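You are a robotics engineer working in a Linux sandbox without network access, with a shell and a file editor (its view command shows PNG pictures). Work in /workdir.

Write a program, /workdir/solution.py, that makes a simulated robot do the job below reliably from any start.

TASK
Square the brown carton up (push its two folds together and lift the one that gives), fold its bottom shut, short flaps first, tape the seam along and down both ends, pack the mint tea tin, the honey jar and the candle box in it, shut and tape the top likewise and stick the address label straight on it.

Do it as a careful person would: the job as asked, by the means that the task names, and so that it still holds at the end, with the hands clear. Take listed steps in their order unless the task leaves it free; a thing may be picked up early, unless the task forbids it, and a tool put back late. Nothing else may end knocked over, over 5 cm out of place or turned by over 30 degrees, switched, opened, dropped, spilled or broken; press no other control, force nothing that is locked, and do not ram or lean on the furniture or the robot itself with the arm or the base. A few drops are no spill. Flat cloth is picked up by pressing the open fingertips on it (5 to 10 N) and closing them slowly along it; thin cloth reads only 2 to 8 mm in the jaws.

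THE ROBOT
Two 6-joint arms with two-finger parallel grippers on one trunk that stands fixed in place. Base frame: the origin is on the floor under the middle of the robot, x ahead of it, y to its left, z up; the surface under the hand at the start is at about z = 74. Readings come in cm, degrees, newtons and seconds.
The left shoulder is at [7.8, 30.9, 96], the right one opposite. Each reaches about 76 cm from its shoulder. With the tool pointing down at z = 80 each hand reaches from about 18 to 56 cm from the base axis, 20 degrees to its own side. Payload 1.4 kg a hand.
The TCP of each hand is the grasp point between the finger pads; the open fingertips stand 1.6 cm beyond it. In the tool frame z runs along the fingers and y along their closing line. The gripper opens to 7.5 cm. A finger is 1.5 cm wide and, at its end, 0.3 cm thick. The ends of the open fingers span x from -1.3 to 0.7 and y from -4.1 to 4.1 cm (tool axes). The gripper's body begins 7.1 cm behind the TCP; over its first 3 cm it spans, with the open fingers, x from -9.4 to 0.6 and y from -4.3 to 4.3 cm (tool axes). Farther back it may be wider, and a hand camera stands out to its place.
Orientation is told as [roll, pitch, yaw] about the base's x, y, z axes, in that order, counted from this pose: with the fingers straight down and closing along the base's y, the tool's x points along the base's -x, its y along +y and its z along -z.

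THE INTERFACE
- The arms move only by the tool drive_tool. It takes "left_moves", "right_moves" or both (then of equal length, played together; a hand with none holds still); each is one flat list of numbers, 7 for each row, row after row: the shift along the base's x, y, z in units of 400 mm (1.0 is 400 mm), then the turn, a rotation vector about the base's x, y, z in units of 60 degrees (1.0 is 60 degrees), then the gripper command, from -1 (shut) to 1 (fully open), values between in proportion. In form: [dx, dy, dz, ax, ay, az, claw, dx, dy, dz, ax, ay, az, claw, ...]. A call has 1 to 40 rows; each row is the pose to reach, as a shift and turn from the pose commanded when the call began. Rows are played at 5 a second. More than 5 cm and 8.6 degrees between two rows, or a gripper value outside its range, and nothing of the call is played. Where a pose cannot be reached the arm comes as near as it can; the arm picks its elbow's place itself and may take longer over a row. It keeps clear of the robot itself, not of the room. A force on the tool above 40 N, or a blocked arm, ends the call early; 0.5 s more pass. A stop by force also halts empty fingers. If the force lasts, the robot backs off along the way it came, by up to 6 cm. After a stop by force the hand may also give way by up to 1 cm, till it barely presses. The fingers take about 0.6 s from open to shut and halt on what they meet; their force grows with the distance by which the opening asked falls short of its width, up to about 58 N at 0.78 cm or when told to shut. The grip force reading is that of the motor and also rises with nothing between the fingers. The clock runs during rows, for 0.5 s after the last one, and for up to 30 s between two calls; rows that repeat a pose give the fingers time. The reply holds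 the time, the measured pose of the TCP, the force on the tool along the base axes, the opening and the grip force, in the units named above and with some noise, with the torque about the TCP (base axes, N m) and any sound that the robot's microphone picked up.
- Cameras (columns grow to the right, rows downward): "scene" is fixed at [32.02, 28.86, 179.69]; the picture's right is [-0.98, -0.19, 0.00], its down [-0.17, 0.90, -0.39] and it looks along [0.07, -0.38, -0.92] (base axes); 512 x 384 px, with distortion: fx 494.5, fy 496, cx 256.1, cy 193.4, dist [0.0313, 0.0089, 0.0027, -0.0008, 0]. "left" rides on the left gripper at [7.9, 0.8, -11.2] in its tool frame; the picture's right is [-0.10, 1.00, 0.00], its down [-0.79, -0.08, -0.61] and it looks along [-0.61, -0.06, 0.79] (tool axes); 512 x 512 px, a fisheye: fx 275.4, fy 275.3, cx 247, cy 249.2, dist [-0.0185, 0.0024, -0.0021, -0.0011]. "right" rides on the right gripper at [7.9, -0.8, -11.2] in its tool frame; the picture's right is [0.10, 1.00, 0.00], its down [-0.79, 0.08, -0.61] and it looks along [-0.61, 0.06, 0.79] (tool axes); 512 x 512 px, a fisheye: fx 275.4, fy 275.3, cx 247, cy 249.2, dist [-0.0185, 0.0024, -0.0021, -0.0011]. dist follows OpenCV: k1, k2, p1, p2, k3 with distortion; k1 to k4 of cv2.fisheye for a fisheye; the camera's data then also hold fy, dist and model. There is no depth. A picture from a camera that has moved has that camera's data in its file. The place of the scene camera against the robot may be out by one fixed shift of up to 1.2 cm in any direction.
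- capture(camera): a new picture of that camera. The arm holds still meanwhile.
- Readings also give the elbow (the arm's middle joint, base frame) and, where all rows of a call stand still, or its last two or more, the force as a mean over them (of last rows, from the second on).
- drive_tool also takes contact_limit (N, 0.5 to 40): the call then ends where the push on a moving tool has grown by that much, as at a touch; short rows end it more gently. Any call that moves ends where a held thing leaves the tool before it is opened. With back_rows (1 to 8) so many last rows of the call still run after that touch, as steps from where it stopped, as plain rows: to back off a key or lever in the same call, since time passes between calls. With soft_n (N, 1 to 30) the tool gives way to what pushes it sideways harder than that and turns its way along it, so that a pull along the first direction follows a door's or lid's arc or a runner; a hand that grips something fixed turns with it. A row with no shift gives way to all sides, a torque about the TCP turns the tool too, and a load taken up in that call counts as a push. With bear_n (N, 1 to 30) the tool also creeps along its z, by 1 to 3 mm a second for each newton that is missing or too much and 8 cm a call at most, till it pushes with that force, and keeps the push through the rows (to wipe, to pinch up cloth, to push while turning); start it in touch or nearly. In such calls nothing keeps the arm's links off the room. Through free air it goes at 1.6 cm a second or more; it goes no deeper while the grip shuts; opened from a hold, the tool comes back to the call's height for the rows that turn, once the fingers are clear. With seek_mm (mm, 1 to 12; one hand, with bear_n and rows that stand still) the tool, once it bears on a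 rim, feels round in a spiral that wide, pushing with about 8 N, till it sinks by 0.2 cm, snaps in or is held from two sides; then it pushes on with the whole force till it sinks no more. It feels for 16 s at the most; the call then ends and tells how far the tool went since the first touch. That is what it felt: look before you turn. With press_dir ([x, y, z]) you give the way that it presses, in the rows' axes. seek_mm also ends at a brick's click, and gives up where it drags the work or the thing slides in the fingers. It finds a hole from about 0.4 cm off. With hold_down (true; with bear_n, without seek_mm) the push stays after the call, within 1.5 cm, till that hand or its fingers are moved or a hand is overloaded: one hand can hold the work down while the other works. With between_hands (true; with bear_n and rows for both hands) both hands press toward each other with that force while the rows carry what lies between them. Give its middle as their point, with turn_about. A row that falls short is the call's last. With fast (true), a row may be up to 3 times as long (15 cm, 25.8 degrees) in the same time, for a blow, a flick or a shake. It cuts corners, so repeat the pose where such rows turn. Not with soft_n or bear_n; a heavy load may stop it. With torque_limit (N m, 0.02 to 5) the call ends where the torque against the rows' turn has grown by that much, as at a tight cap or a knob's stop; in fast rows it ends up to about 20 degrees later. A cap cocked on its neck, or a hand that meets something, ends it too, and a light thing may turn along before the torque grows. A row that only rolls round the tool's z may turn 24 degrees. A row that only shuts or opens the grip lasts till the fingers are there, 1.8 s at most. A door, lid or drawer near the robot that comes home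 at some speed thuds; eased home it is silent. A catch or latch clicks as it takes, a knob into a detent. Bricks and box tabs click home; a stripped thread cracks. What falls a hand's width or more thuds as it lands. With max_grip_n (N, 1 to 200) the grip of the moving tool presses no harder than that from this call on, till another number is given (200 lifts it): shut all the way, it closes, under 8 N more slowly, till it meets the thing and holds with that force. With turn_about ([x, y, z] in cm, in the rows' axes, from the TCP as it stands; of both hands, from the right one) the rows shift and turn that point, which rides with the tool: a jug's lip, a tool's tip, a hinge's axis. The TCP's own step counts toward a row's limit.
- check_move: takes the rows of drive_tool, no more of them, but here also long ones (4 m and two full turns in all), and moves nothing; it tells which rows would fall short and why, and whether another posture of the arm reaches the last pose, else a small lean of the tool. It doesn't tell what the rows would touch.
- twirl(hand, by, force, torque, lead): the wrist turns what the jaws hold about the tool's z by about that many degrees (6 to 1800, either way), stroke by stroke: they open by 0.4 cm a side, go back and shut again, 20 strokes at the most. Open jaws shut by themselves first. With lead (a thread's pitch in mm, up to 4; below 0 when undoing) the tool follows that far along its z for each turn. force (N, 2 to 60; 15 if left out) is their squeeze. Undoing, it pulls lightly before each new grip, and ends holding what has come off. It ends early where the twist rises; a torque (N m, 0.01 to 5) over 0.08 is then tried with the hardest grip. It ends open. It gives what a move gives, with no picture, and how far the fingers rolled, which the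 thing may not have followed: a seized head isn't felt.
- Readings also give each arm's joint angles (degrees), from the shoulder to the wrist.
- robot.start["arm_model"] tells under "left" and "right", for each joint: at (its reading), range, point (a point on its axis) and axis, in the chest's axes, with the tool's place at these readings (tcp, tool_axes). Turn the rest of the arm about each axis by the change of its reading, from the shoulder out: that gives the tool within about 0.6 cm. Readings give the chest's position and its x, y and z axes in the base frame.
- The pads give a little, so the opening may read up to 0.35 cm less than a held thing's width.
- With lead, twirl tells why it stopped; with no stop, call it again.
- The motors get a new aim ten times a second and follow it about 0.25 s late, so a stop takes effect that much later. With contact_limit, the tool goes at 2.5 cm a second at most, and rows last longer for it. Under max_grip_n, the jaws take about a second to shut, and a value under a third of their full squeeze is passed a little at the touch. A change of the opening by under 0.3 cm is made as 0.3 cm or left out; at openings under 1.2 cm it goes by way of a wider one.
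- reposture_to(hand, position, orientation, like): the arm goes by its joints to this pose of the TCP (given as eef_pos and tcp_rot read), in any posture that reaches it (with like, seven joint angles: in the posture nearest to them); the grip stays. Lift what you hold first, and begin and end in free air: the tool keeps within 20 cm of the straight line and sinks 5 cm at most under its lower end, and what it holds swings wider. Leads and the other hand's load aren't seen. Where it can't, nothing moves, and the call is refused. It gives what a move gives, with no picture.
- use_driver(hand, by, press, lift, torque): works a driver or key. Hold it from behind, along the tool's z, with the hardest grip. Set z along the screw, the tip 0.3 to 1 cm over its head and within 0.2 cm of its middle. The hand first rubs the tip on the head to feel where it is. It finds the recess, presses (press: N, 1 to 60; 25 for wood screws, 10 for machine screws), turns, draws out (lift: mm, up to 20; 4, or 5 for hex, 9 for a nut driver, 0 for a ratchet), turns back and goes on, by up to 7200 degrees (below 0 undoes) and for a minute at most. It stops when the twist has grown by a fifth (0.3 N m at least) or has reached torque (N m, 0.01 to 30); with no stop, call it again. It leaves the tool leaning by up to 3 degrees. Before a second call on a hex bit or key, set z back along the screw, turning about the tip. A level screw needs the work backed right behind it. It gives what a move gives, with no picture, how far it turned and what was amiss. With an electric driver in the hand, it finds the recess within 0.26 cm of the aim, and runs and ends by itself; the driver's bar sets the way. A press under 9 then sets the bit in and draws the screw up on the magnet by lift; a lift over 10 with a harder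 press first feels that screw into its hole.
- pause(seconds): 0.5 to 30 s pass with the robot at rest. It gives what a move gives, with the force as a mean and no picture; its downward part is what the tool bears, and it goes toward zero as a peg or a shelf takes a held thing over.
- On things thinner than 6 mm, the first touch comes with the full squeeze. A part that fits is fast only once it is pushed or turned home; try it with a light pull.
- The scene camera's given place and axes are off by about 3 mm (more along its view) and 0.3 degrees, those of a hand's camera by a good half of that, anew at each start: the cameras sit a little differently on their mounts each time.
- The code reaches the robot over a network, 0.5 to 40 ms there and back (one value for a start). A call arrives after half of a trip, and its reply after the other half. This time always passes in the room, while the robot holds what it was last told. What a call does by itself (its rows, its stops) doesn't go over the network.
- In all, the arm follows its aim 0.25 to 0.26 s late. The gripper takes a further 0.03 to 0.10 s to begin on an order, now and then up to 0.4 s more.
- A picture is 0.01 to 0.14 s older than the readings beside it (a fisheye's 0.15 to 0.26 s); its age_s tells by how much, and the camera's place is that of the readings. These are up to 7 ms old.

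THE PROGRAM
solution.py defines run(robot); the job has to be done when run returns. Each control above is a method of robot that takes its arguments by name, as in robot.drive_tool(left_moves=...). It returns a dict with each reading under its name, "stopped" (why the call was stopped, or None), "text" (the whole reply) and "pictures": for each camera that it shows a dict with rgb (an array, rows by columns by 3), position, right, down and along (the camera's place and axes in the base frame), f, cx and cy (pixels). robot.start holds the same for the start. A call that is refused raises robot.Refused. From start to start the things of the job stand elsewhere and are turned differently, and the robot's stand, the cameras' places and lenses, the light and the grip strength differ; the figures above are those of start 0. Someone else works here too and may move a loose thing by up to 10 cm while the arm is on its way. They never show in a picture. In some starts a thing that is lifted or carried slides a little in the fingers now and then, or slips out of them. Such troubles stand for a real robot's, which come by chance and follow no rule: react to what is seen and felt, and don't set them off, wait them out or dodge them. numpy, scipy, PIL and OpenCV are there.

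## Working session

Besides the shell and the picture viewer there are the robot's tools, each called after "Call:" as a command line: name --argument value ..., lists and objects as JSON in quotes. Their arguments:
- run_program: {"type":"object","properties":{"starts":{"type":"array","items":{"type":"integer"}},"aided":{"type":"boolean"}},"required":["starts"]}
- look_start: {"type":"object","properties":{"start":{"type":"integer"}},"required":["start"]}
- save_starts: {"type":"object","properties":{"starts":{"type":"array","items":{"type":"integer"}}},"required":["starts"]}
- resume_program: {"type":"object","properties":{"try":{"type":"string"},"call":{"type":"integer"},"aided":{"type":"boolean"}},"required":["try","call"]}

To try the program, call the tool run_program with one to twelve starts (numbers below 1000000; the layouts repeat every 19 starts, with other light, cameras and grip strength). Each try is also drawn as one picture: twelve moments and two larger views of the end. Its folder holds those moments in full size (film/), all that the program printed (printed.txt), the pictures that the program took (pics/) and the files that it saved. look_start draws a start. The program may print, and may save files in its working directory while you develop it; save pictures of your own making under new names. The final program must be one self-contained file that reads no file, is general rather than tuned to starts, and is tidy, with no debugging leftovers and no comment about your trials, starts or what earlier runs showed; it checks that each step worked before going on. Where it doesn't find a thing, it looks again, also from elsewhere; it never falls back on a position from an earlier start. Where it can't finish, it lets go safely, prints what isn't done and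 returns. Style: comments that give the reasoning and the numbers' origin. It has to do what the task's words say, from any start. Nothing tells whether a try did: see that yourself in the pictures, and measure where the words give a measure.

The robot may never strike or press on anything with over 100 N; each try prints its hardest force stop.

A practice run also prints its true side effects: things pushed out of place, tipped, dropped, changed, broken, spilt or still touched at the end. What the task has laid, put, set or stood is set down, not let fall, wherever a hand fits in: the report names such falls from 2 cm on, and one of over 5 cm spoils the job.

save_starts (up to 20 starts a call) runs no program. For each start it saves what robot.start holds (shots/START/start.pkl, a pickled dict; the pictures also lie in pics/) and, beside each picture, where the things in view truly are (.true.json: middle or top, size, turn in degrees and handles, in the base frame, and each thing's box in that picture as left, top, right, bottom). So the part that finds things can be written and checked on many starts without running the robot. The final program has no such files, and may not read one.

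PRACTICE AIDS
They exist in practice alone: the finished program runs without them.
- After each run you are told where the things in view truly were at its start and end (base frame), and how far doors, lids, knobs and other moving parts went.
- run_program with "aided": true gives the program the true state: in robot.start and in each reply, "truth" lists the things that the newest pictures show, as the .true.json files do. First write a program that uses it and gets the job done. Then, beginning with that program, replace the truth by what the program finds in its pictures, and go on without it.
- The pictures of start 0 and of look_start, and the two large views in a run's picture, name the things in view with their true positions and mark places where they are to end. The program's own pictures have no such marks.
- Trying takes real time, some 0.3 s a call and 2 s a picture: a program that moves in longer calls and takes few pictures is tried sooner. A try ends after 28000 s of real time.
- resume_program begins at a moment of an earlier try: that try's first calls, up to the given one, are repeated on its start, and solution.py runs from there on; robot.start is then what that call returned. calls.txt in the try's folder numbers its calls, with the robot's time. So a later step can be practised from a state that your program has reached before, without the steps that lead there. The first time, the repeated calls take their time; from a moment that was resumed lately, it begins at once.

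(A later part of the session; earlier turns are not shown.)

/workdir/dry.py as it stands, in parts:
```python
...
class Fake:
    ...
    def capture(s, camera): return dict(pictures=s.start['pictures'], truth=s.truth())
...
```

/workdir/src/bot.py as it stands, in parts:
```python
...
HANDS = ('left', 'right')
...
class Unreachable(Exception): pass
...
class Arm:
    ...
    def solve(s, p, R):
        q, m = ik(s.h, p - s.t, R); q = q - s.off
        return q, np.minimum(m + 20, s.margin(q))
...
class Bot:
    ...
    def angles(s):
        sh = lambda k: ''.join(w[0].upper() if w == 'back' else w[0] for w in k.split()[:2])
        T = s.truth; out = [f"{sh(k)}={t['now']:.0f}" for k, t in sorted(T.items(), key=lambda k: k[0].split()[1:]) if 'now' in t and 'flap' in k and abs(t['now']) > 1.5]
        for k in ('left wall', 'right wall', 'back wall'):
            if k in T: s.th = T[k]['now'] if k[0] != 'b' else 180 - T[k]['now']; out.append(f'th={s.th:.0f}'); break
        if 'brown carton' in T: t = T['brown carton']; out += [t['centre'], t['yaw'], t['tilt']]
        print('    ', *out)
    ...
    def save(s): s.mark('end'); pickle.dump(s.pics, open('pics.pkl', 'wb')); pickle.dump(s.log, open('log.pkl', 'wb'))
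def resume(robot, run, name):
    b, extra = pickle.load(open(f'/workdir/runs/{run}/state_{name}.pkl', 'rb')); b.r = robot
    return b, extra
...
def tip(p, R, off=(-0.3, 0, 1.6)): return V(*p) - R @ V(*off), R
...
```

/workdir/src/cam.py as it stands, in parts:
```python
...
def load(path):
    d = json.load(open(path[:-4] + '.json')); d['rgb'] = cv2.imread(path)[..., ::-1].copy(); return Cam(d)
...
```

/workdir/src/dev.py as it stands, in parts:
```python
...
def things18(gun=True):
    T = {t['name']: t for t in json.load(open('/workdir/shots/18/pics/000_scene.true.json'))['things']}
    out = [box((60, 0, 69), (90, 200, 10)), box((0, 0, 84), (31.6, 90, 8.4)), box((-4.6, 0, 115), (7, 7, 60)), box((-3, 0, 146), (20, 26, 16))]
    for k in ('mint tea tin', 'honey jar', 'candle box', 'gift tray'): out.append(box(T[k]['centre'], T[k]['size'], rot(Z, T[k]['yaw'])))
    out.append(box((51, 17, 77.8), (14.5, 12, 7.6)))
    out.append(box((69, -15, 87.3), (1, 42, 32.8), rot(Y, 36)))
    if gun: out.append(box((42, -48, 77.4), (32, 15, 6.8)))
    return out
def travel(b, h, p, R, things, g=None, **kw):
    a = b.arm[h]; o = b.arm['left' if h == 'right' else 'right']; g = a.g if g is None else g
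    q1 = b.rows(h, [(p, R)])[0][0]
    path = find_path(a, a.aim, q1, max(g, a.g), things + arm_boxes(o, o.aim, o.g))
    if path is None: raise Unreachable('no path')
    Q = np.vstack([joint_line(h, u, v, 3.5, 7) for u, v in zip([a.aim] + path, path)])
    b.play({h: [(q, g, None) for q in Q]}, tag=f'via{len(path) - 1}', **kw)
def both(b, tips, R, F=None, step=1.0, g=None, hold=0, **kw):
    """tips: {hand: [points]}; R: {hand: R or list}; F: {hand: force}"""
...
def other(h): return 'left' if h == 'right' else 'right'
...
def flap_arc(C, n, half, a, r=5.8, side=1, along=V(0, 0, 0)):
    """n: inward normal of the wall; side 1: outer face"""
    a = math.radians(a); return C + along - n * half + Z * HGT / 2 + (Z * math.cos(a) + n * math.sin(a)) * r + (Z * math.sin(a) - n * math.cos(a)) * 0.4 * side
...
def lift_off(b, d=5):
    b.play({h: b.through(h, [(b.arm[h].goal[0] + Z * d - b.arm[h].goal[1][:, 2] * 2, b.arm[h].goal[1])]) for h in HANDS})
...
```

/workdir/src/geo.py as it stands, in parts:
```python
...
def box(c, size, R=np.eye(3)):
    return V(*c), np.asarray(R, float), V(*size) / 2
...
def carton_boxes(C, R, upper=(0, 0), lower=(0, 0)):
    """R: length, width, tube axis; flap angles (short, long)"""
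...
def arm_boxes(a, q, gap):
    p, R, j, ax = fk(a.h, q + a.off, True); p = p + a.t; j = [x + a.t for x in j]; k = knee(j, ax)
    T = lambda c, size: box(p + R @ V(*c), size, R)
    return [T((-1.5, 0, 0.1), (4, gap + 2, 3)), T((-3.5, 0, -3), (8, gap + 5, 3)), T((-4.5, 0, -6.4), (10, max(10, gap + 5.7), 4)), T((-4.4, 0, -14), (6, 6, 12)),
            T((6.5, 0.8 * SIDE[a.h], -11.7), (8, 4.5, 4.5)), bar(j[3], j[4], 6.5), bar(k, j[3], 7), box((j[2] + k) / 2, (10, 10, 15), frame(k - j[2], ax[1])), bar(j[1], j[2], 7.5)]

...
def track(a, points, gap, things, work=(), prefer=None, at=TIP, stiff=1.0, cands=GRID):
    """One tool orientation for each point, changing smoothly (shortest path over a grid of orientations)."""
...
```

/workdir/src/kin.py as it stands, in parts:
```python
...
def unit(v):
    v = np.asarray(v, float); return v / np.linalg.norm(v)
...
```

```bash
cd /workdir && cat src/dev.py && cat src/exp.py && cat solution.py dry.py last.sh short.sh
```

```text
from bot import *
from geo import *
import json
def things18(gun=True):
    T = {t['name']: t for t in json.load(open('/workdir/shots/18/pics/000_scene.true.json'))['things']}
    out = [box((60, 0, 69), (90, 200, 10)), box((0, 0, 84), (31.6, 90, 8.4)), box((-4.6, 0, 115), (7, 7, 60)), box((-3, 0, 146), (20, 26, 16))]
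    for k in ('mint tea tin', 'honey jar', 'candle box', 'gift tray'): out.append(box(T[k]['centre'], T[k]['size'], rot(Z, T[k]['yaw'])))
    out.append(box((51, 17, 77.8), (14.5, 12, 7.6)))
    out.append(box((69, -15, 87.3), (1, 42, 32.8), rot(Y, 36)))
    if gun: out.append(box((42, -48, 77.4), (32, 15, 6.8)))
    return out
def travel(b, h, p, R, things, g=None, **kw):
    a = b.arm[h]; o = b.arm['left' if h == 'right' else 'right']; g = a.g if g is None else g
    q1 = b.rows(h, [(p, R)])[0][0]
    path = find_path(a, a.aim, q1, max(g, a.g), things + arm_boxes(o, o.aim, o.g))
    if path is None: raise Unreachable('no path')
    Q = np.vstack([joint_line(h, u, v, 3.5, 7) for u, v in zip([a.aim] + path, path)])
    b.play({h: [(q, g, None) for q in Q]}, tag=f'via{len(path) - 1}', **kw)
def both(b, tips, R, F=None, step=1.0, g=None, hold=0, **kw):
    """tips: {hand: [points]}; R: {hand: R or list}; F: {hand: force}"""
    rows = {h: [] for h in tips}; prev = {h: b.arm[h].goal for h in tips}
    for i in range(len(next(iter(tips.values())))):
        v = {h: tip(tips[h][i], R[h][i] if isinstance(R[h], list) else R[h]) for h in tips}
        n = max(len(interp(prev[h], v[h], step, 4)) for h in tips)
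        for h in tips:
            f = None if F is None else F[h][i] if isinstance(F[h], list) else F[h]
            rows[h] += b.rows(h, interp(prev[h], v[h], n=n), g, f); prev[h] = v[h]
    b.play({h: v + v[-1:] * hold for h, v in rows.items()}, **kw); b.angles()
def standing(b, s=1):
    t = b.truth['brown carton']; ex = rot(Z, t['yaw']) @ X
    if ex[1] > 0: ex = -ex
    ey = np.cross(Z, ex); return V(*t['centre']) + ey * 7.7 * s, ex, ey
def turn_poses(C0, yaw0, C1, yaw1, gam, flip, e0, e1, u=0, n=6, depth=1.5):
    out=[]
    for t in np.linspace(0,1,n):
        ph=90*t; Rz=rot(Z,yaw0+(yaw1-yaw0)*t); Rc=Rz@rot(X,-ph)
        C=C0+(C1-C0)*t; C[2]=74+12.3*math.sin(math.radians(ph))+7.85*math.cos(math.radians(ph))
        e=e0+(e1-e0)*t; Rf=Rc@rot(X,-e)
        p=C+Rc@V(u,-4.8,7.7)+Rf@V(0,depth-7.5,0)
        z=rot(Z,gam)@Y; y=Z*flip
        out.append((p,Rf@np.column_stack([np.cross(y,z),y,z]),C.copy(),Rc))
    return out
def true_carton(b):
    T = b.truth; t = T['brown carton']; ex = rot(Z, t['yaw']) @ X
    if ex[1] > 0: ex = -ex
    ey = np.cross(Z, ex)
    if 'back wall' in T: C = (V(*t['centre']) + V(*T['back wall']['centre'])) / 2
    elif 'left wall' in T and 'right wall' in T: C = (V(*T['left wall']['centre']) + V(*T['right wall']['centre'])) / 2
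    else: C = V(*t['centre']) + ey * 7.7
    return C, ex, ey
def other(h): return 'left' if h == 'right' else 'right'
def pair_turns(b, tips, T, work, gap=0, prefer=None):
    """Orientations for two hands that move together along the given tip paths."""
    R = {}; info = {}
    apart = unit((np.mean(tips['left'], 0) - np.mean(tips['right'], 0)) * V(1, 1, 0) + Y * 5)
    for h in ('right', 'left', 'right', 'left'):
        o = other(h); a = b.arm[o]; lean = (lambda Rs: -1.5 * SIDE[h] * (Rs[:, :, 2] @ apart) * (3 if o not in R else 0.3) + (0 if prefer is None else prefer(h, Rs)))
        th = [T + (arm_boxes(a, a.solve(*tip(p, R[o]))[0], gap) if o in R else []) for p in tips[o]]
        s, R[h], m, c = best_turn(b.arm[h], tips[h], gap, th, work, prefer=lean); info[h] = (m, c)
        if R[h] is None: raise Unreachable(h)
    for h in HANDS: print('  turn', h, R[h][:, 2], R[h][:, 0], 'margin %.0f clear %.1f' % info[h])
    return R
def flap_arc(C, n, half, a, r=5.8, side=1, along=V(0, 0, 0)):
    """n: inward normal of the wall; side 1: outer face"""
    a = math.radians(a); return C + along - n * half + Z * HGT / 2 + (Z * math.cos(a) + n * math.sin(a)) * r + (Z * math.sin(a) - n * math.cos(a)) * 0.4 * side
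def folder(b, C, Rc, T, n, half, As, work, start, side=1, r=5.8, shift=0, prefer=None):
    arc = lambda h, a: flap_arc(C, n[h], half, a, r, side, -Rc[:, 0] * SIDE[h] * shift)
    push = lambda h, a: side * (n[h] * math.cos(math.radians(a)) - Z * math.sin(math.radians(a)))
    R = pair_turns(b, {h: [arc(h, a) for a in As] for h in HANDS}, T, work, prefer=prefer)
    for h in ('right', 'left'): travel(b, h, *tip(arc(h, As[0]), R[h]), T + start, g=0)
    return lambda *A, F=0: both(b, {h: [arc(h, a) for a in A] for h in HANDS}, R, {h: [push(h, a) * F for a in A] for h in HANDS}, step=0.6)
def lift_off(b, d=5):
    b.play({h: b.through(h, [(b.arm[h].goal[0] + Z * d - b.arm[h].goal[1][:, 2] * 2, b.arm[h].goal[1])]) for h in HANDS})
from scipy.spatial.transform import Slerp
def folder(b, C, Rc, T, n, half, As, work, start, side=1, r=5.8, prefer=None, dry=False):
    arc = lambda h, a: flap_arc(C, n[h], half, a, r, side)
    push = lambda h, a: side * (n[h] * math.cos(math.radians(a)) - Z * math.sin(math.radians(a)))
    S = {}
    for h in HANDS:
        wall = [box(C + n[h] * 11 + Z * 12, (21, 30, 30), np.column_stack([n[h], np.cross(Z, n[h]), Z]))]
        Rs, m, c = track(b.arm[h], [arc(h, a) for a in As], 0, T, [w + wall for w in work], prefer)
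        print('  turn', h, [R[:, 2].round(2).tolist() for R in Rs[::len(Rs) - 1]], Rs[0][:, 0], 'margin %.0f clear %.1f' % (m, c))
        i = np.argsort(As); S[h] = Slerp(np.array(As)[i], Rot.from_matrix(np.array(Rs)[i]))
    turn = lambda h, a: S[h](np.clip(a, min(As), max(As))).as_matrix()
    if dry: return
    for h in ('right', 'left'): travel(b, h, *tip(arc(h, As[0]), turn(h, As[0])), T + start, g=0)
    return lambda *A, F=0: both(b, {h: [arc(h, a) for a in A] for h in HANDS}, {h: [turn(h, a) for a in A] for h in HANDS}, {h: [push(h, a) * F for a in A] for h in HANDS}, step=0.6)
def tip_of(a, goal=False): p, R = a.goal if goal else a.pose; return p + R @ TIP
def fold_long(b, C, Rc, T, h, n, u, brace, start, r=6.2, F=5.5):
    """h folds the flap with inward normal n; the other hand stays and adds the reaction to its force `brace`."""
    o = other(h); A = b.arm[o]; arc = lambda a: flap_arc(C, n, 7.7, a, r, 1, Rc[:, 0] * u)
    As = (-20, 20, 55, 90); far = 1 if n @ Rc[:, 1] < 0 else 0
    def work(a):
        w = carton_boxes(C, Rc, (90, max(a, 0))); s = list(start); k = 10 if far else 7
        s[k] = w[k]; return s
    Rs, m, c = track(b.arm[h], [arc(a) for a in As], 0, T + arm_boxes(A, A.q, 0), [work(a) for a in As])
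    print('  turn', h, Rs[0][:, 2], Rs[-1][:, 2], Rs[0][:, 0], 'margin %.0f clear %.1f' % (m, c))
    S = Slerp(As, Rot.from_matrix(np.array(Rs))); turn = lambda a: S(np.clip(a, -20, 90)).as_matrix()
    travel(b, h, *tip(arc(-20), turn(-20)), T + start, g=0)
    for seg in ((-10, -2), (4, 10, 16), (22, 28, 34), (40, 46, 52, 58), (64, 70, 76, 82, 88)):
        f = [F * np.clip((a + 6) / 18, 0, 1) for a in seg]; push = [x * (n * math.cos(math.radians(a)) - Z * math.sin(math.radians(a))) for x, a in zip(f, seg)]
        b.play({h: [b.rows(h, [tip(arc(a), turn(a))], F=p)[0] for a, p in zip(seg, push)], o: [(A.aim, A.g, brace - p * V(1, 1, 0)) for p in push]}); b.angles()
HP = V(-5.5, -1.7, -0.6)
def gun_balls(hp=HP):
    B = [(3.7 + 3 * math.cos(a), 0.75 + 3 * math.sin(a), 0, 2.8) for a in np.arange(8) * math.pi / 4]
    B += [(u, -1.7, -0.6, 1.6) for u in (-14, -11, -8)] + [(10, -2, w, 1.5) for w in (-1.3, 1.3)] + [(14.15, -5.05, w, 1.2) for w in (-1.5, 1.5)]
    B = np.array(B); B[:, :3] = (B[:, :3] - hp) * V(1, -1, -1); return B
def take_gun18(b, T):
    a = b.arm['right']; h = 'right'; com = V(8.5, -2, -0.3)
    travel(b, h, V(35.1, -51.7, 88), R_DOWN, T, g=6)
    b.go(h, (35.1, -51.7, 76.3), step=2); b.go(h, g=0, hold=3, max_grip_n=200)
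    a.load = (4.2, com * V(-1, -1, 1)); b.go(h, (35.1, -51.7, 79.3), step=1.5); b.go(h, (39.5, -57.5, 79.3), rpy(0, 0, 45))
    b.go(h, (39.5, -57.5, 76.3), step=1); a.load = None; b.go(h, g=6, hold=2); b.go(h, (39.5, -57.5, 88.3))
    b.jgo(h, (39.0, -56.2, 88.3), rpy(0, 0, 225)); b.go(h, (39.0, -56.2, 76.3), step=2); b.go(h, g=0, hold=3)
    a.load = (4.2, com); a.held = gun_balls(); b.go(h, (39.0, -56.2, 92)); b.angles()
def roller_of(a, hp=HP): p, R = a.pose; return p + R @ ((ROLLER - hp) * V(1, -1, -1))
def roll(b, C, ex, pts, step=1.0, extra=None, **kw):
    """pts: (u, z, el, Fu, Fz)"""
    rows = []; a = b.arm['right']; prev = a.goal
    for u, z, el, fu, fz in pts:
        pose = gun_pose(C + ex * u + Z * z, -ex, el); F = ex * fu + Z * fz
        arm = pose[1] @ ((ROLLER - HP) * V(1, -1, -1)) / 100
        rows += b.rows('right', interp(prev, pose, step, 3), F=np.r_[F, np.cross(arm, F)]); prev = pose
    b.play({'right': rows, **(extra or {})}, **kw); d = roller_of(a) - C
    print('     roller', V(d @ ex, d @ np.cross(Z, ex), d[2]), 'want', pts[-1])

def gun_boxes(p, R, hp=HP):
    G = R @ np.diag([1.0, -1, -1]); o = p - G @ hp
    return [box(o + G @ V(*c), size, G) for c, size in (((-9.2, -1.7, -0.6), (12.4, 2.6, 3.4)), ((3.7, 0.75, 0), (11, 7, 5.6)), ((3.7, 0.75, 0), (7, 11, 5.6)), ((11, -3, 0), (8.5, 6, 5.6)))]
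def flip_path(C0, yaw0, C1, yaw1, v=5.0, w=2.3, sink=0.8):
    """centre of the clamp and yaw along the flip"""
    ey0, ey1 = rot(Z, yaw0) @ Y, rot(Z, yaw1) @ Y
    P0 = C0 - ey0 * v - Z * w; E = C1 - ey1 * 7.85; E[2] = TABLE
    r = math.hypot(7.85 + v, 5.2 + w); a1 = math.degrees(math.atan2(7.85 + v, 5.2 + w)); top = math.hypot(7.85 + v, 12.3 - w) + 1.5
    arc = lambda a, s: E + ey1 * r * math.sin(math.radians(a)) + Z * (r * math.cos(math.radians(a)) - s)
    A = arc(-22, 0)
    out = [(P0, yaw0), (V(*P0[:2], TABLE + top) + ey0 * 2, yaw0), (V(*A[:2], TABLE + top), yaw1)]
    return out + [(arc(a, s), yaw1) for a, s in ((-22, 0.3), (0, sink), (20, sink), (40, sink), (a1, 0.3))]
def flip_turns(b, path, T, limit=45):
    out = {}
    for h in HANDS:
        pts, work = [], []
        for P, yaw in path:
            Rc = rot(Z, yaw); pts.append(P - Rc[:, 0] * SIDE[h] * 11.4); work.append([box(P, (22.8, 30, 32), Rc)])
        ns = [rot(Z, y) @ X * SIDE[h] for _, y in path]; n = unit(ns[0] + ns[-1])
        Rs, m, c = track(b.arm[h], pts, 0, T, work, prefer=lambda Rs: -3 * (np.degrees(np.arccos(Rs[:, :, 2] @ n)) / limit) ** 2, stiff=10)
        out[h] = pts, Rs
        print('  flip', h, None if Rs is None else ([int(np.degrees(np.arccos(R[:, 2] @ n))) for R, n in zip(Rs, ns)], int(m), round(float(c), 1)))
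    return out

def roll_path(C0, yaw0, E, yaw1, w=2.3):
    """clamp points, yaw and whether the carton bears on the table; E: the edge about which it rolls"""
    ey = rot(Z, yaw1) @ Y; P0 = C0 - Z * w; out = [(P0, yaw0, 0)]; E = V(*E[:2], TABLE)
    for back, up in ((7.85, 12.3 - w), (5.2 + w, 7.85)):
        r = math.hypot(back, up); a0 = -math.degrees(math.atan2(back, up))
        arc = lambda a: E + (ey * math.sin(math.radians(a)) + Z * math.cos(math.radians(a))) * r
        out += [(out[-1][0] + Z * 2.5, out[-1][1], 0), (arc(a0) + Z * 2.5, yaw1, 0)] + [(arc(a0 + a), yaw1, 1) for a in range(0, 91, 15)]
    return out
CORNERS = np.array([(x, y, 1.6) for x in (-1.0, 0.4) for y in (-0.3, 0.3)])
def reach_of(R, n): return ((CORNERS - TIP) @ R.T @ n).max()

def steady_turn(a, points, frames, gap, things, work, prefer=None, at=TIP, want=12):
    points, frames = np.array(points), np.array(frames)
    def score(Rs, keep):
        RR = frames[None] @ Rs[:, None]; q, m = a.solve(points[None] - RR @ at, RR); m = m.min(1)
        s = -np.maximum(2 - 2 * m / want, 0) ** 2 + (0 if prefer is None else prefer(Rs)); s[m < 1] = -99
        ok = np.argsort(-s)[:keep]; ok = ok[s[ok] > -99]
        if not len(ok): return -99, None, 0, 0
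        c = np.min([clearance(a, q[ok, i], gap, things, work[i]) for i in range(len(points))], 0)
        tot = s[ok] - 9 * np.maximum(2 - c, 0) ** 2; i = tot.argmax()
        return tot[i], Rs[ok[i]], m[ok[i]], c[i]
    best = score(GRID, 500); rng = np.random.default_rng(0)
    if best[1] is not None:
        for sd in (5, 2.5): best = max(best, score(from_rotvec(rng.normal(0, sd, (80, 3))) @ best[1], 80), key=lambda b: b[0])
    return best
def roll_path(C0, yaw0, M, yaw1, w=2.3):
    ey = rot(Z, yaw1) @ Y; out = [(C0 - Z * w, yaw0, 0)]; M = V(*M[:2], TABLE)
    for back, up in ((7.85, 12.3 - w), (5.2 + w, 7.85)):
        r = math.hypot(back, up); a0 = -math.degrees(math.atan2(back, up))
        arc = lambda a: (ey * math.sin(math.radians(a)) + Z * math.cos(math.radians(a))) * r
        for a1 in (a0, a0 + 45):
            E = M - ey * ((arc(a1) + arc(a1 + 45)) @ ey) / 2
            out += [(out[-1][0] + Z * 2, out[-1][1], 0), (E + arc(a1) + Z * 2, yaw1, 0)] + [(E + arc(a1 + a), yaw1, 1) for a in (0, 15, 30, 45)]
    return out

def fork_poses(E, ex, lean, flip, phis, b0=28, b1=70, play=0.4, gap=7.5):
    ey = np.cross(Z, ex); out = []
    for ph in phis:
        Rc = np.column_stack([ex, ey, Z]) @ rot(X, -ph); be = math.radians(b0 + (b1 - b0) * ph / 90)
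        K = E + Rc @ V(0, -15.7 - play, 17.3 + play); A = K - Rc[:, 2] * gap * math.sin(be); B = K + Rc[:, 1] * gap * math.cos(be)
        y = unit(B - A) * flip; z = rot(unit(B - A), lean) @ np.cross(unit(B - A), ex); R = np.column_stack([np.cross(y, z), y, z])
        out.append((tip((A + B) / 2, R), carton_boxes(E + Rc @ V(0, -7.85, 12.3), Rc, (90, 90))))
    return out
def best_fork(b, E, ex, T, hands=HANDS, **kw):
    best = (-99,)
    for h in hands:
        a = b.arm[h]; o = b.arm[other(h)]
        for flip in (1, -1):
            for lean in range(-50, 51, 10):
                P = fork_poses(E, ex, lean, flip, (0, 30, 60, 90), **kw); q, m = a.solve(np.array([p[0][0] for p in P]), np.array([p[0][1] for p in P]))
                if m.min() < 0: continue
                c = min(clearance(a, x, 7.5, T, p[1])[0] for x, p in zip(q, P)); s = min(m.min() / 6, 2) + 3 * min(c, 2) - abs(lean) / 50
                best = max(best, (s, h, flip, lean, m.min(), c))
    return best
def press_poses(C0, yaw0, C1, yaw1, at, r, n=5):
    out = []
    for t in np.linspace(0, 1, n):
        Rc = rot(Z, yaw0 + (yaw1 - yaw0) * t); out.append(tip(C0 + (C1 - C0) * t + Rc @ at, Rc @ r))
    return out

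def fork_pose(E, ex, ph, par, play=0.4, gap=7.5):
    """par: angle of the closing line to the top, its skew along the edge, lean about it, flip"""
    be, sk, lean = np.radians(par[..., :3]).T; Rc = np.column_stack([ex, np.cross(Z, ex), Z]) @ rot(X, -ph)
    R = Rc @ turns(0, be) @ turns(2, sk) @ turns(1, lean) @ R_DOWN @ turns(2, np.radians(par[..., 3]))
    g = gap * np.cos(sk) / 2
    mid = E + np.stack([0 * g, -15.7 - play + g * np.cos(be), 17.3 + play - g * np.sin(be)], -1) @ Rc.T
    return mid - R @ TIP, R
def fork_plan(a, E, ex, T):
    phis = (0, 20, 45, 70, 90); best = (999,)
    for flip in (0, 180):
        G = grid(range(20, 75, 5), range(-30, 31, 10), range(-50, 51, 10), [flip]); st = []
        for ph in phis:
            Rc = np.column_stack([ex, np.cross(Z, ex), Z]) @ rot(X, -ph)
            st.append((*fork_pose(E, ex, ph, G), -(G[:, 1] / 30) ** 2 - (G[:, 2] / 60) ** 2 - ((G[:, 0] - 45) / 30) ** 2, 7.5, T, carton_boxes(E + Rc @ V(0, -7.85, 12.3), Rc, (90, 90))))
        ks, m, c, loss = thread(a, st, 3)
        if ks is not None and loss < best[0]: best = (loss, m, c, G[ks])
    if best[0] == 999: return best
    return best[:3] + (best[3], [fork_pose(E, ex, ph, V(*[np.interp(ph, phis, v) for v in best[3].T])) for ph in range(0, 91, 3)])
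from dev import *
def run(robot):
    b, e = resume(robot, '066_start18', 'end')
    try:
        h = 'left'; T = things18(True) + carton_boxes(V(38, -13.6, 79), rot(Z, -70), (0, 0))
        for eye, tg in (((36, 30, 92), (46, 17, 81)), ((47, 33, 84), (46, 17, 80)), ((34, 17, 98), (47, 17, 81))):
            best = (-99,)
            for r in range(0, 360, 15):
                for d in (0, 15, 30):
                    P = look_pose(b, h, eye, tg, [r], d)
                    if len(P):
                        q, m = b.arm[h].solve(*P); best = max(best, (min(m, 10) / 5 + min(clearance(b.arm[h], q, 7.5, T)[0], 3) * 3 + r * 1e-4 + d * 1e-6, P))
            print(best[0])
            if best[0] > 7: travel(b, h, *best[1], T, g=7.5); b.go(h, hold=2); b.capture(h)
    finally: b.save()
import sys; sys.path.insert(0, '/workdir/src')
def run(robot):
    import exp, time, contextlib, traceback
    t = time.time()
    with open('out.txt', 'w', buffering=1) as f, contextlib.redirect_stdout(f):
        try: exp.run(robot)
        except Exception: traceback.print_exc(file=f); sys.stderr.write('EXC\n')
    print('wall', round(time.time() - t))
"""Runs src/exp.py against a robot that simply obeys, to catch errors and unreachable poses."""
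import sys, os, json, pickle, copy; sys.path.insert(0, '/workdir/src'); os.makedirs('/tmp/dry', exist_ok=True); os.chdir('/tmp/dry')
import bot; from bot import *
class Fake:
    class Refused(Exception): pass
    def __init__(s): s.start = pickle.load(open('/workdir/shots/18/start.pkl', 'rb')); s.b = None
    def truth(s): return [dict(t, name=t['name']) for t in s.b.truth.values()]
    def drive_tool(s, **k):
        r = {x: v for x, v in s.b.last.items() if x != 'pictures'}; r.update(text='clock', stopped=None, truth=s.truth())
        for h in HANDS:
            if h + '_moves' in k:
                m = V(*k[h + '_moves'][-7:]); p, R = s.b.arm[h].cmd; p, R = p + m[:3] * 40, from_rotvec(m[3:6] * 60) @ R
                r[h + '_eef_pos'], r[h + '_tcp_rot'], r[h + '_joint angles'], r[h + '_finger_gap'] = list(p), list(to_rpy(R)), list(np.insert(ik(h, p, R)[0], 2, 0)), round((m[6] + 1) * 3.75, 2)
        return r
    def capture(s, camera): return dict(pictures=s.start['pictures'], truth=s.truth())
    def pause(s, seconds): return s.b.last
f = Fake(); play = Bot.play; cap = Bot.capture
def p2(s, *a, **k): f.b = s; return play(s, *a, **k)
def c2(s, *a, **k): f.b = s; return cap(s, *a, **k)
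Bot.play, Bot.capture = p2, c2
import exp, io, contextlib, traceback
o = io.StringIO()
with contextlib.redirect_stdout(o):
    try: exp.run(f); print('DRY OK')
    except Exception: traceback.print_exc(file=o, limit=-3)
L = o.getvalue().split('\n')
print('\n'.join(l[:200] for l in L if '-v' in sys.argv or not l.startswith(('[', '     '))))
#!/bin/bash
# last.sh [cols scale]: print the newest run's log and make a montage of its pictures
R=$(ls -d /workdir/runs/* | tail -1); echo $R; cut -c1-${W:-230} $R/out.txt | tail -${N:-60}
F=$(ls $R/pics/*.png | grep -v /000_); [ -n "$F" ] && python3 /workdir/mont.py /workdir/v/a.png ${1:-4} ${2:-0.75} $(echo "$F" | tail -${K:-12})
#!/bin/bash
# one line for each call of the newest run
R=$(ls -d /workdir/runs/* | tail -1); python3 - $R <<'PY'
import sys,re
out=[]
for l in open(sys.argv[1]+'/out.txt'):
    l=l.rstrip(); m=re.match(r'\[(\d+)\]',l)
    l=re.sub(r' r -?\d+ -?\d+ -?\d+ F',' F',l); l=re.sub(r'(lb|rb|fb|Bb)=9\d ','',l)
    if out and (l.startswith('     ') or (m and out[-1].startswith(m.group(0)))): out[-1]+=' | '+l[len(m.group(0)) if m else 0:].strip()
    else: out.append(l)
import os
print('\n'.join(l[:220] for l in out[-int(os.environ.get('N',50)):]))
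PY
```

```bash
cd /workdir && ls runs/066_start18 runs/066_start18/pics runs/066_start18/film; python3 -c "
import json
for t in json.load(open('shots/18/pics/000_scene.true.json'))['things']: print({k:v for k,v in t.items() if k!='box'})
"; cat lay.py | head -40
```

```text
runs/066_start18:
calls.txt
film
film.png
log.pkl
out.txt
pics
pics.pkl
printed.txt
solution.py
state_end.pkl

runs/066_start18/film:
00_418s.png
01_418s.png
02_440s.png
03_440s.png
04_440s.png
05_464s.png
06_464s.png
07_468s.png
08_468s.png
09_468s.png
10_468s.png
11_468s.png

runs/066_start18/pics:
277_scene.json
277_scene.png
{'name': 'brown carton', 'centre': [40.7, -8.1, 74.2], 'size': [22.0, 9.6, 0.4], 'yaw': -85.0, 'tilt': 0, 'foot_top_z': [74.0, 74.3]}
{'name': 'mint tea tin', 'centre': [31.5, 24.4, 78.0], 'size': [5.0, 5.0, 6.8], 'yaw': -90.0, 'tilt': 0, 'foot_top_z': [74.6, 81.4]}
{'name': 'brown carton inside', 'top': [36.5, -8.5, 81.8], 'size': [20.8, 13.8], 'yaw': -85.0}
{'name': 'honey jar', 'centre': [31.5, 17.0, 77.8], 'size': [5.0, 5.0, 6.4], 'yaw': -90.0, 'tilt': 0, 'foot_top_z': [74.6, 81.0]}
{'name': 'candle box', 'centre': [31.5, 9.6, 77.1], 'size': [9.0, 4.6, 5.0], 'yaw': 0.0, 'tilt': 0, 'foot_top_z': [74.6, 79.6]}
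{'name': 'address label', 'centre': [49.4, 17.0, 81.5], 'size': [7.6, 11.4, 0.0], 'yaw': -90.0, 'tilt': 0, 'foot_top_z': [81.4, 81.6]}
{'name': 'brown carton front bottom flap', 'centre': [32.1, -8.8, 74.2], 'handles': [[28.9, -5.5, 74.2]], 'moves': 'turns', 'axis': [-0.08, 1.0, 0.0], 'pivot': [35.9, -8.5, 74.2], 'now': 0.0, 'shut_open': [90.0, 0.0]}
{'name': 'brown carton left bottom flap', 'centre': [32.2, -5.3, 74.8], 'handles': [[29.4, -7.9, 74.9]], 'moves': 'turns', 'axis': [0.08, -1.0, 0.03], 'pivot': [36.0, -5.0, 74.8], 'now': 0.0, 'shut_open': [90.0, 0.0]}
{'name': 'brown carton left wall', 'centre': [40.4, -4.6, 74.8], 'moves': 'turns', 'axis': [-1.0, -0.08, 0.0], 'pivot': [41.0, -12.1, 74.9], 'now': 2.0, 'shut_open': [90.0, 0.0]}
{'name': 'brown carton back bottom flap', 'centre': [33.3, -23.8, 75.1], 'handles': [[30.6, -27.6, 75.1]], 'moves': 'turns', 'axis': [0.08, -1.0, 0.0], 'pivot': [37.1, -23.5, 75.1], 'now': 0.0, 'shut_open': [90.0, 0.0]}
{'name': 'brown carton back wall', 'centre': [41.9, -23.1, 75.1], 'moves': 'turns', 'axis': [-1.0, -0.08, 0.0], 'pivot': [42.8, -34.0, 74.9], 'now': 178.0, 'shut_open': [90.0, 0.0]}
{'name': 'brown carton left top flap', 'centre': [48.7, -4.0, 74.8], 'handles': [[51.6, -3.7, 74.8]], 'moves': 'turns', 'axis': [-0.08, 1.0, -0.03], 'pivot': [44.8, -4.3, 74.8], 'now': 0.0, 'shut_open': [90.0, 0.0]}
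{'name': 'brown carton front top flap', 'centre': [49.3, -7.4, 74.2], 'handles': [[52.3, -7.2, 74.2]], 'moves': 'turns', 'axis': [0.08, -1.0, 0.0], 'pivot': [45.5, -7.7, 74.2], 'now': 0.0, 'shut_open': [90.0, 0.0]}
{'name': 'brown carton back top flap', 'centre': [50.5, -22.4, 75.1], 'handles': [[53.5, -22.1, 75.1]], 'moves': 'turns', 'axis': [-0.08, 1.0, 0.0], 'pivot': [46.7, -22.7, 75.1], 'now': 0.0, 'shut_open': [90.0, 0.0]}
{'name': 'gift tray', 'centre': [31.5, 17.0, 74.7], 'size': [22.0, 14.0, 1.4], 'yaw': -90.0, 'tilt': 0, 'foot_top_z': [74.0, 75.4]}
{'name': 'leaflet', 'centre': [69.0, -15.0, 87.3], 'size': [42.0, 19.3, 26.5], 'yaw': -90.0, 'tilt': 0, 'foot_top_z': [74.0, 100.5]}
import sys, json, glob, cv2, numpy as np
sys.path.insert(0, 'src'); from kin import *
def truth(n):
    T = {}
    for f in glob.glob(f'/workdir/shots/{n}/pics/*.true.json'):
        for t in json.load(open(f))['things']: T[t['name']] = t
    if 'brown carton' not in T:
        t = T.get('brown carton back wall') or T['brown carton left wall']; ey = -V(*t['axis']); ex = np.cross(ey, Z)
        T['brown carton'] = dict(centre=list(V(*t['centre']) - ex * (15.1 if 'back' in t['name'] else -3.5)), yaw=np.degrees(np.arctan2(ex[1], ex[0])))
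    return T
if __name__ == '__main__':
    S = 2.6; ims = []
    for n in range(19):
        T = truth(n); im = np.full((200, 310, 3), 255, np.uint8)
        px = lambda p: (int((45 - p[1]) * S), int((85 - p[0]) * S))
        def rect(c, size, yaw, col):
            R = rot(Z, yaw); P = [px(V(*c[:2], 0) + R @ V(a * size[0] / 2, b * size[1] / 2, 0)) for a, b in ((1, 1), (1, -1), (-1, -1), (-1, 1))]
            cv2.polylines(im, [np.array(P)], True, col)
        for y in (0, -20): cv2.line(im, px((10, y)), px((85, y)), (220, 220, 220))
        for x in (20, 40, 60): cv2.line(im, px((x, 45)), px((x, -75)), (220, 220, 220))
        t = T['brown carton']; ex = rot(Z, t['yaw']) @ X; rect(V(*t['centre']) + ex * 7.5, (37, 24.6), t['yaw'], (0, 100, 180))
        for k, col in (('gift tray', (0, 0, 0)), ('mint tea tin', (0, 160, 0)), ('honey jar', (0, 180, 220)), ('candle box', (180, 0, 180)), ('address label', (200, 0, 0)), ('leaflet', (120, 120, 120)), ('red tape gun', (0, 0, 255))):
            if k in T: rect(T[k]['centre'], T[k]['size'], T[k]['yaw'], col)
        for y in (30, -30): cv2.circle(im, px((6, y)), int(47 * S), (200, 200, 255))
        cv2.putText(im, str(n), (3, 15), 0, 0.5, (0, 0, 0)); cv2.rectangle(im, (0, 0), (309, 199), (0, 0, 0)); ims.append(im)
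    ims.append(ims[0] * 0)
    cv2.imwrite('v/a.png', np.vstack([np.hstack(ims[i:i + 5]) for i in range(0, 20, 5)]))
```

View /workdir/start0/pics/000_scene.png

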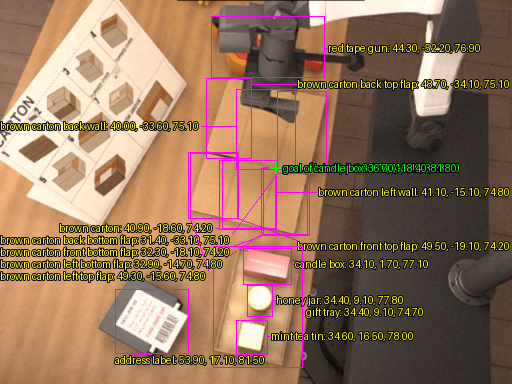

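View /workdir/runs/066_start18/film.png

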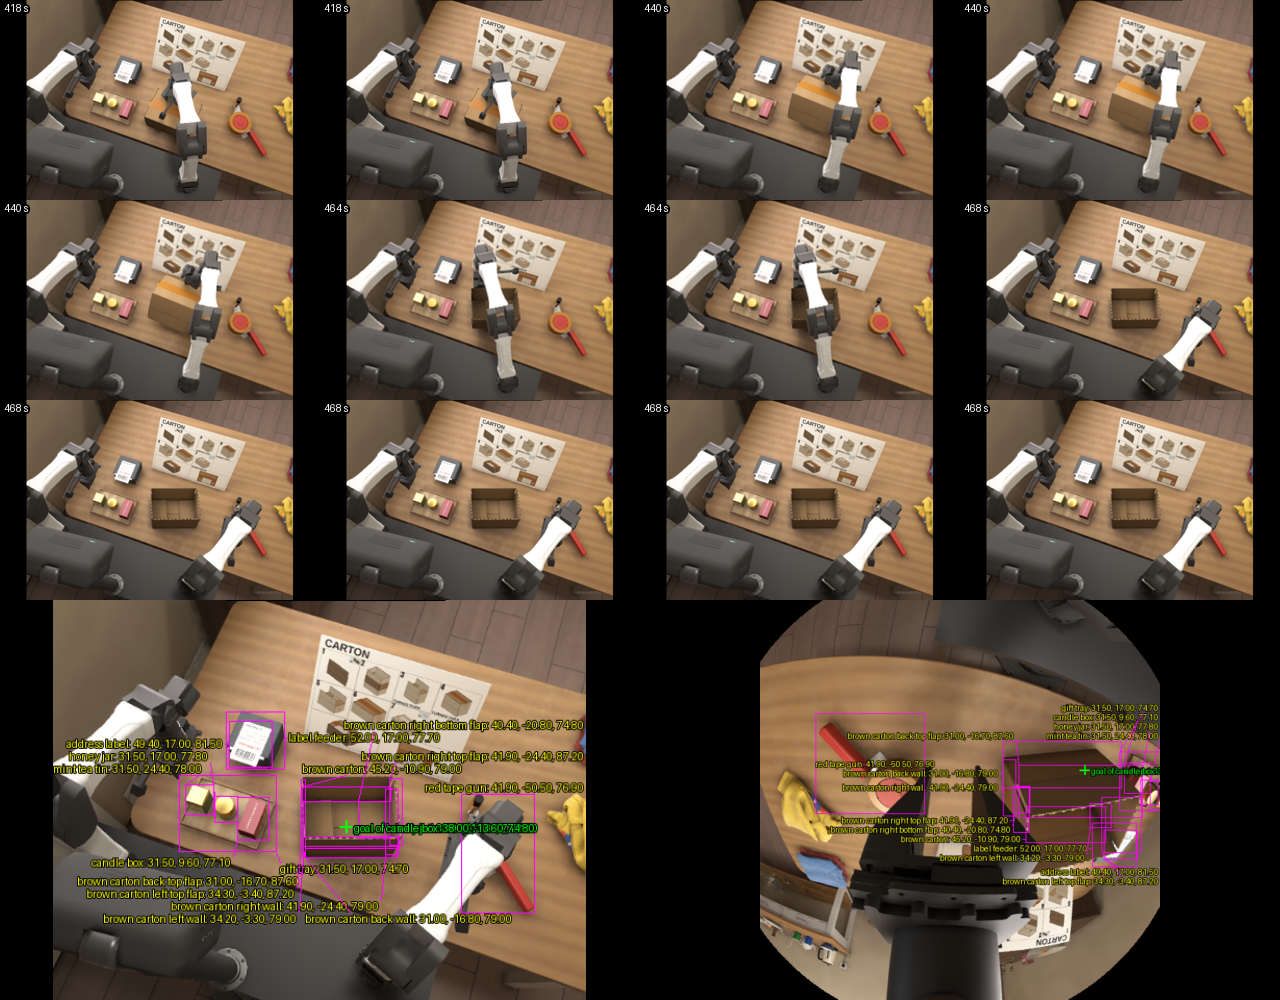

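```bash
cd /workdir && cat runs/066_start18/out.txt | tail -20; cat runs/066_start18/printed.txt | tail; python3 lay.py; ls runs/067_start18/pics
```

```text
[204] via1 r 27.8 -13.7 93.3 e -0.2 -0.4 -0.4 r -3 2 1 F -1 3 -1
[205]  r 34.4 -13.9 90.9 e -0.3 -0.1 -0.1 r -1 0 -0 F -2 1 1
[206]  r 34.4 -13.9 90.9 e -0.0 0.1 0.6 r 1 -2 -1 F 0 -0 1 gap 0.3
     fb=90 lb=97 rb=94 Bb=90 ft=-14 th=88 [43.7, -13.6, 89.7] -92.0 177
[207]  r 46.2 -11.4 93.1 e 0.0 0.3 -0.4 r 0 0 -0 F -5 -4 -4 gap 0.3
     fb=90 lb=96 rb=93 Bb=90 ft=-2 th=88 [45.5, -10.5, 80.8] -70.0 91
[208]  r 46.2 -11.4 88.0 e 0.1 0.3 2.5 r 1 -1 -0 F 2 3 16 gap 0.3
     fb=90 lb=96 rb=93 Bb=90 ft=5 th=88 [45.3, -10.9, 79.0] -70.0 86
[209]  r 46.2 -11.4 88.0 e -0.2 -0.1 -0.5 r -1 1 0 F -0 0 0
[210]  r 46.2 -11.4 95.0 e 0.5 0.3 -0.2 r 1 -1 0 F -6 -3 -3
     fb=90 lb=96 rb=93 Bb=90 th=88 [45.2, -10.9, 79.0] -70.0 90
[211] via0 r 25.0 -40.0 100.0 e -0.4 0.3 0.1 r 1 1 1 F 3 -1 2
     rb=93 th=88 [45.2, -10.9, 79.0] -70.0 90
{'name': 'mint tea tin', 'centre': [31.5, 24.4, 78.0], 'size': [5.0, 5.0, 6.8], 'yaw': -90.0, 'tilt': 0, 'foot_top_z': [74.6, 81.4]}
{'name': 'honey jar', 'centre': [31.5, 17.0, 77.8], 'size': [5.0, 5.0, 6.4], 'yaw': -90.0, 'tilt': 0, 'foot_top_z': [74.6, 81.0]}
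{'name': 'candle box', 'centre': [31.5, 9.6, 77.1], 'size': [9.0, 4.6, 5.0], 'yaw': 0.0, 'tilt': 0, 'foot_top_z': [74.6, 79.6]}
{'name': 'address label', 'centre': [49.4, 17.0, 81.5], 'size': [7.6, 11.4, 0.0], 'yaw': -90.0, 'tilt': 0, 'foot_top_z': [81.4, 81.6]}
{'name': 'label feeder', 'centre': [52.0, 17.0, 77.7], 'size': [12.0, 11.8, 7.5], 'yaw': -90.0, 'tilt': 0, 'foot_top_z': [74.0, 81.5]}
{'name': 'brown carton inside', 'top': [38.0, -13.6, 74.8], 'size': [20.8, 13.8], 'yaw': -70.0}
MARK end call 212
wall 29
279_scene.json
279_scene.png
282_left.json
282_left.png
285_left.json
285_left.png
288_left.json
288_left.png
```

View /workdir/v/a.png

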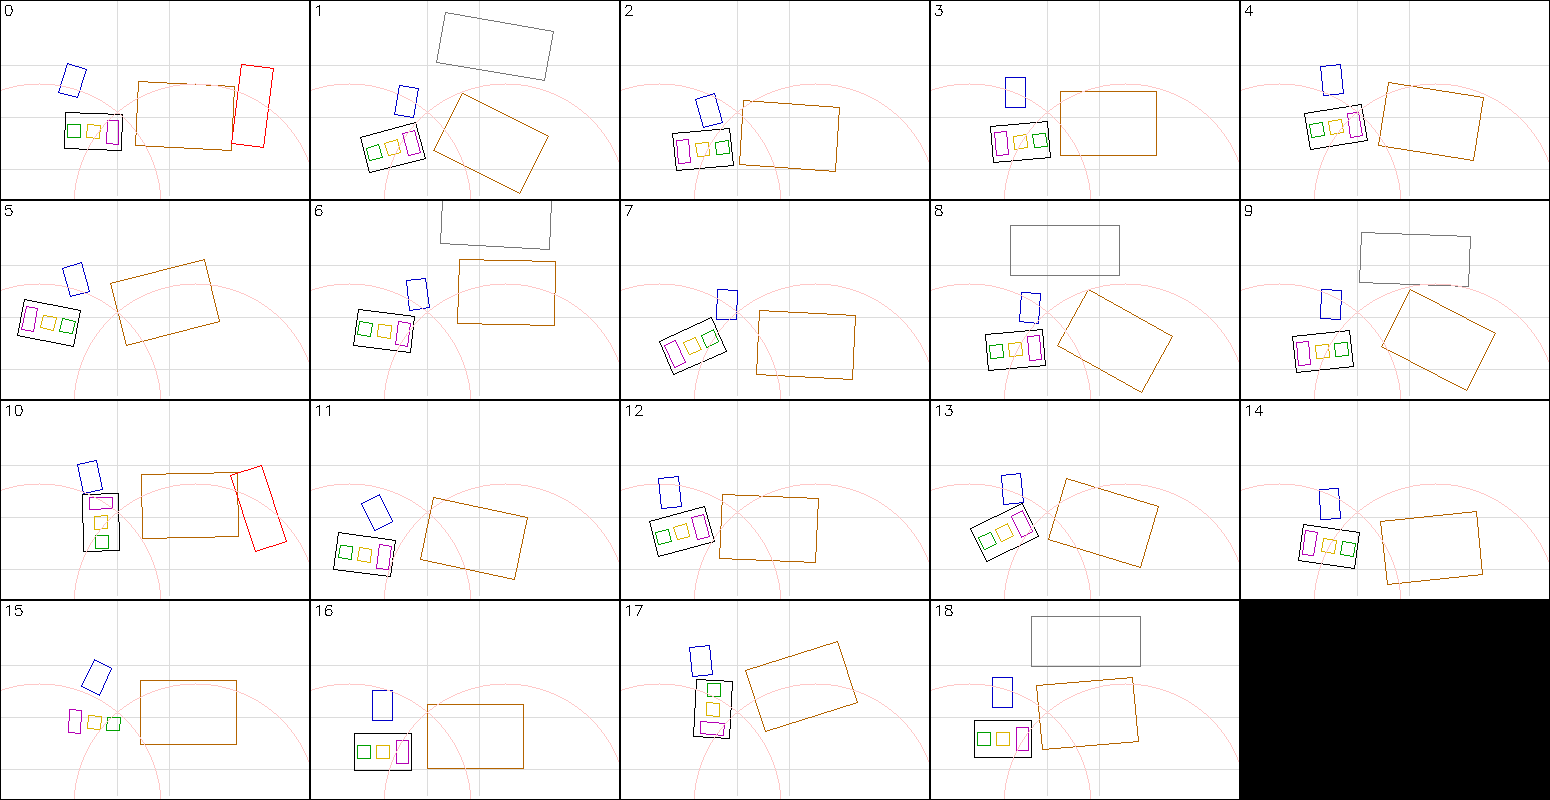

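```bash
cd /workdir && cat >> src/dev.py <<'EOF'

def pair(b, paths, things, work, prefer=None):
    """Tool orientations for two fingertip paths that are run together."""
    R, info = {}, {}; n = len(paths['left'])
    for h in ('right', 'left', 'right', 'left'):
        o = other(h); a = b.arm[o]
        if o in R: extra = [arm_boxes(a, a.solve(*tip(p, r))[0], 0) for p, r in zip(paths[o], R[o])]
        else:
            ms = [unit(unit((p - q) * V(1, 1, 0)) + Y * 0.7 * SIDE[o]) for p, q in zip(paths[o], paths[h])]
            extra = [[box((p + q) / 2 + m * 19, (40, 60, 60), np.column_stack([m, np.cross(Z, m), Z]))] for m, p, q in zip(ms, paths[o], paths[h])]
        R[h], *info[h] = track(b.arm[h], paths[h], 0, [things + e for e in extra], work, prefer, stiff=3)
        if R[h] is None: raise Unreachable(h)
    for h in HANDS: print('  pair', h, R[h][0][:, 2], R[h][-1][:, 2], R[h][0][:, 0], 'margin %.0f clear %.1f' % tuple(info[h]))
    return R
def spread(b, C, Rc, T, n, half, flaps, to=-60, r=6.2, F=4):
    As = (20, -5, -30, to); arc = lambda h, a: flap_arc(C, n[h], half, a, r, -1)
    k = 0 if half > 10 else 1
    work = lambda a: carton_boxes(C, Rc, [min(a, 0) if i == k else f for i, f in enumerate(flaps)], (90, 90))
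    R = pair(b, {h: [arc(h, a) for a in As] for h in HANDS}, T, [work(a) for a in As])
    S = {h: Slerp(As[::-1], Rot.from_matrix(np.array(R[h][::-1]))) for h in HANDS}; turn = lambda h, a: S[h](a).as_matrix()
    for h in ('right', 'left'):
        p, r0 = tip(arc(h, As[0]), turn(h, As[0])); travel(b, h, p + Z * 3.5, r0, T + work(0), g=0)
    push = lambda h, a: -(n[h] * math.cos(math.radians(a)) - Z * math.sin(math.radians(a))) * F * np.clip((6 - a) / 18, 0, 1)
    for seg in ((20, 20, 12, 6), (0, -6, -12, -18), (-24, -30, -36, -42), np.r_[-48, -54, [to] * 30], (-50, -40, -30)):
        f = 0 if seg[0] == -50 else 1
        both(b, {h: [arc(h, a) for a in seg] for h in HANDS}, {h: [turn(h, a) for a in seg] for h in HANDS}, {h: [push(h, a) * f for a in seg] for h in HANDS}, step=0.7)
    lift_off(b, 4); b.angles()
EOF
cat > src/exp.py <<'EOF'
from dev import *
def run(robot):
    b, e = resume(robot, '066_start18', 'end')
    try:
        T = things18(False) + [box((41.9, -50.5, 77), (32, 15, 6), rot(Z, 46))]
        C, Rc = V(38, -13.6, 79), rot(Z, -70); ex, ey = Rc[:, 0], Rc[:, 1]
        spread(b, C, Rc, T, {'left': -ey, 'right': ey}, 7.7, (0, 0), F=5)
        b.capture('scene'); b.angles()
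        spread(b, C, Rc, T, {'left': ex, 'right': -ex}, 11.2, (0, -36), F=3)
        W = carton_boxes(C, Rc, (-36, -36), (90, 90))
        travel(b, 'right', V(25, -42, 100), R_DOWN, T + W); travel(b, 'left', V(28, 25, 98), R_DOWN, T + W, g=7.5)
        b.capture('scene'); b.angles()
    finally: b.save()
EOF
time python3 dry.py
```

```text
  pair left [ 0.35 -0.54 -0.77] [ 0.51 -0.39 -0.77] [-0.58  0.52 -0.63] margin 39 clear 1.8
  pair right [ 0.17  0.   -0.98] [-0.28 -0.2  -0.94] [-0.49  0.87 -0.09] margin 13 clear 1.6
  pair left [ 0.46  0.2  -0.87] [ 0.33  0.37 -0.87] [-0.28  0.96  0.08] margin 10 clear 1.9
  pair right [ 0.  0. -1.] [ 0.05 -0.17 -0.98] [-0.71 -0.71  0.  ] margin 20 clear 2.0
MARK end call 232
DRY OK

real	0m3.228s
user	0m5.305s
sys	0m0.172s
```

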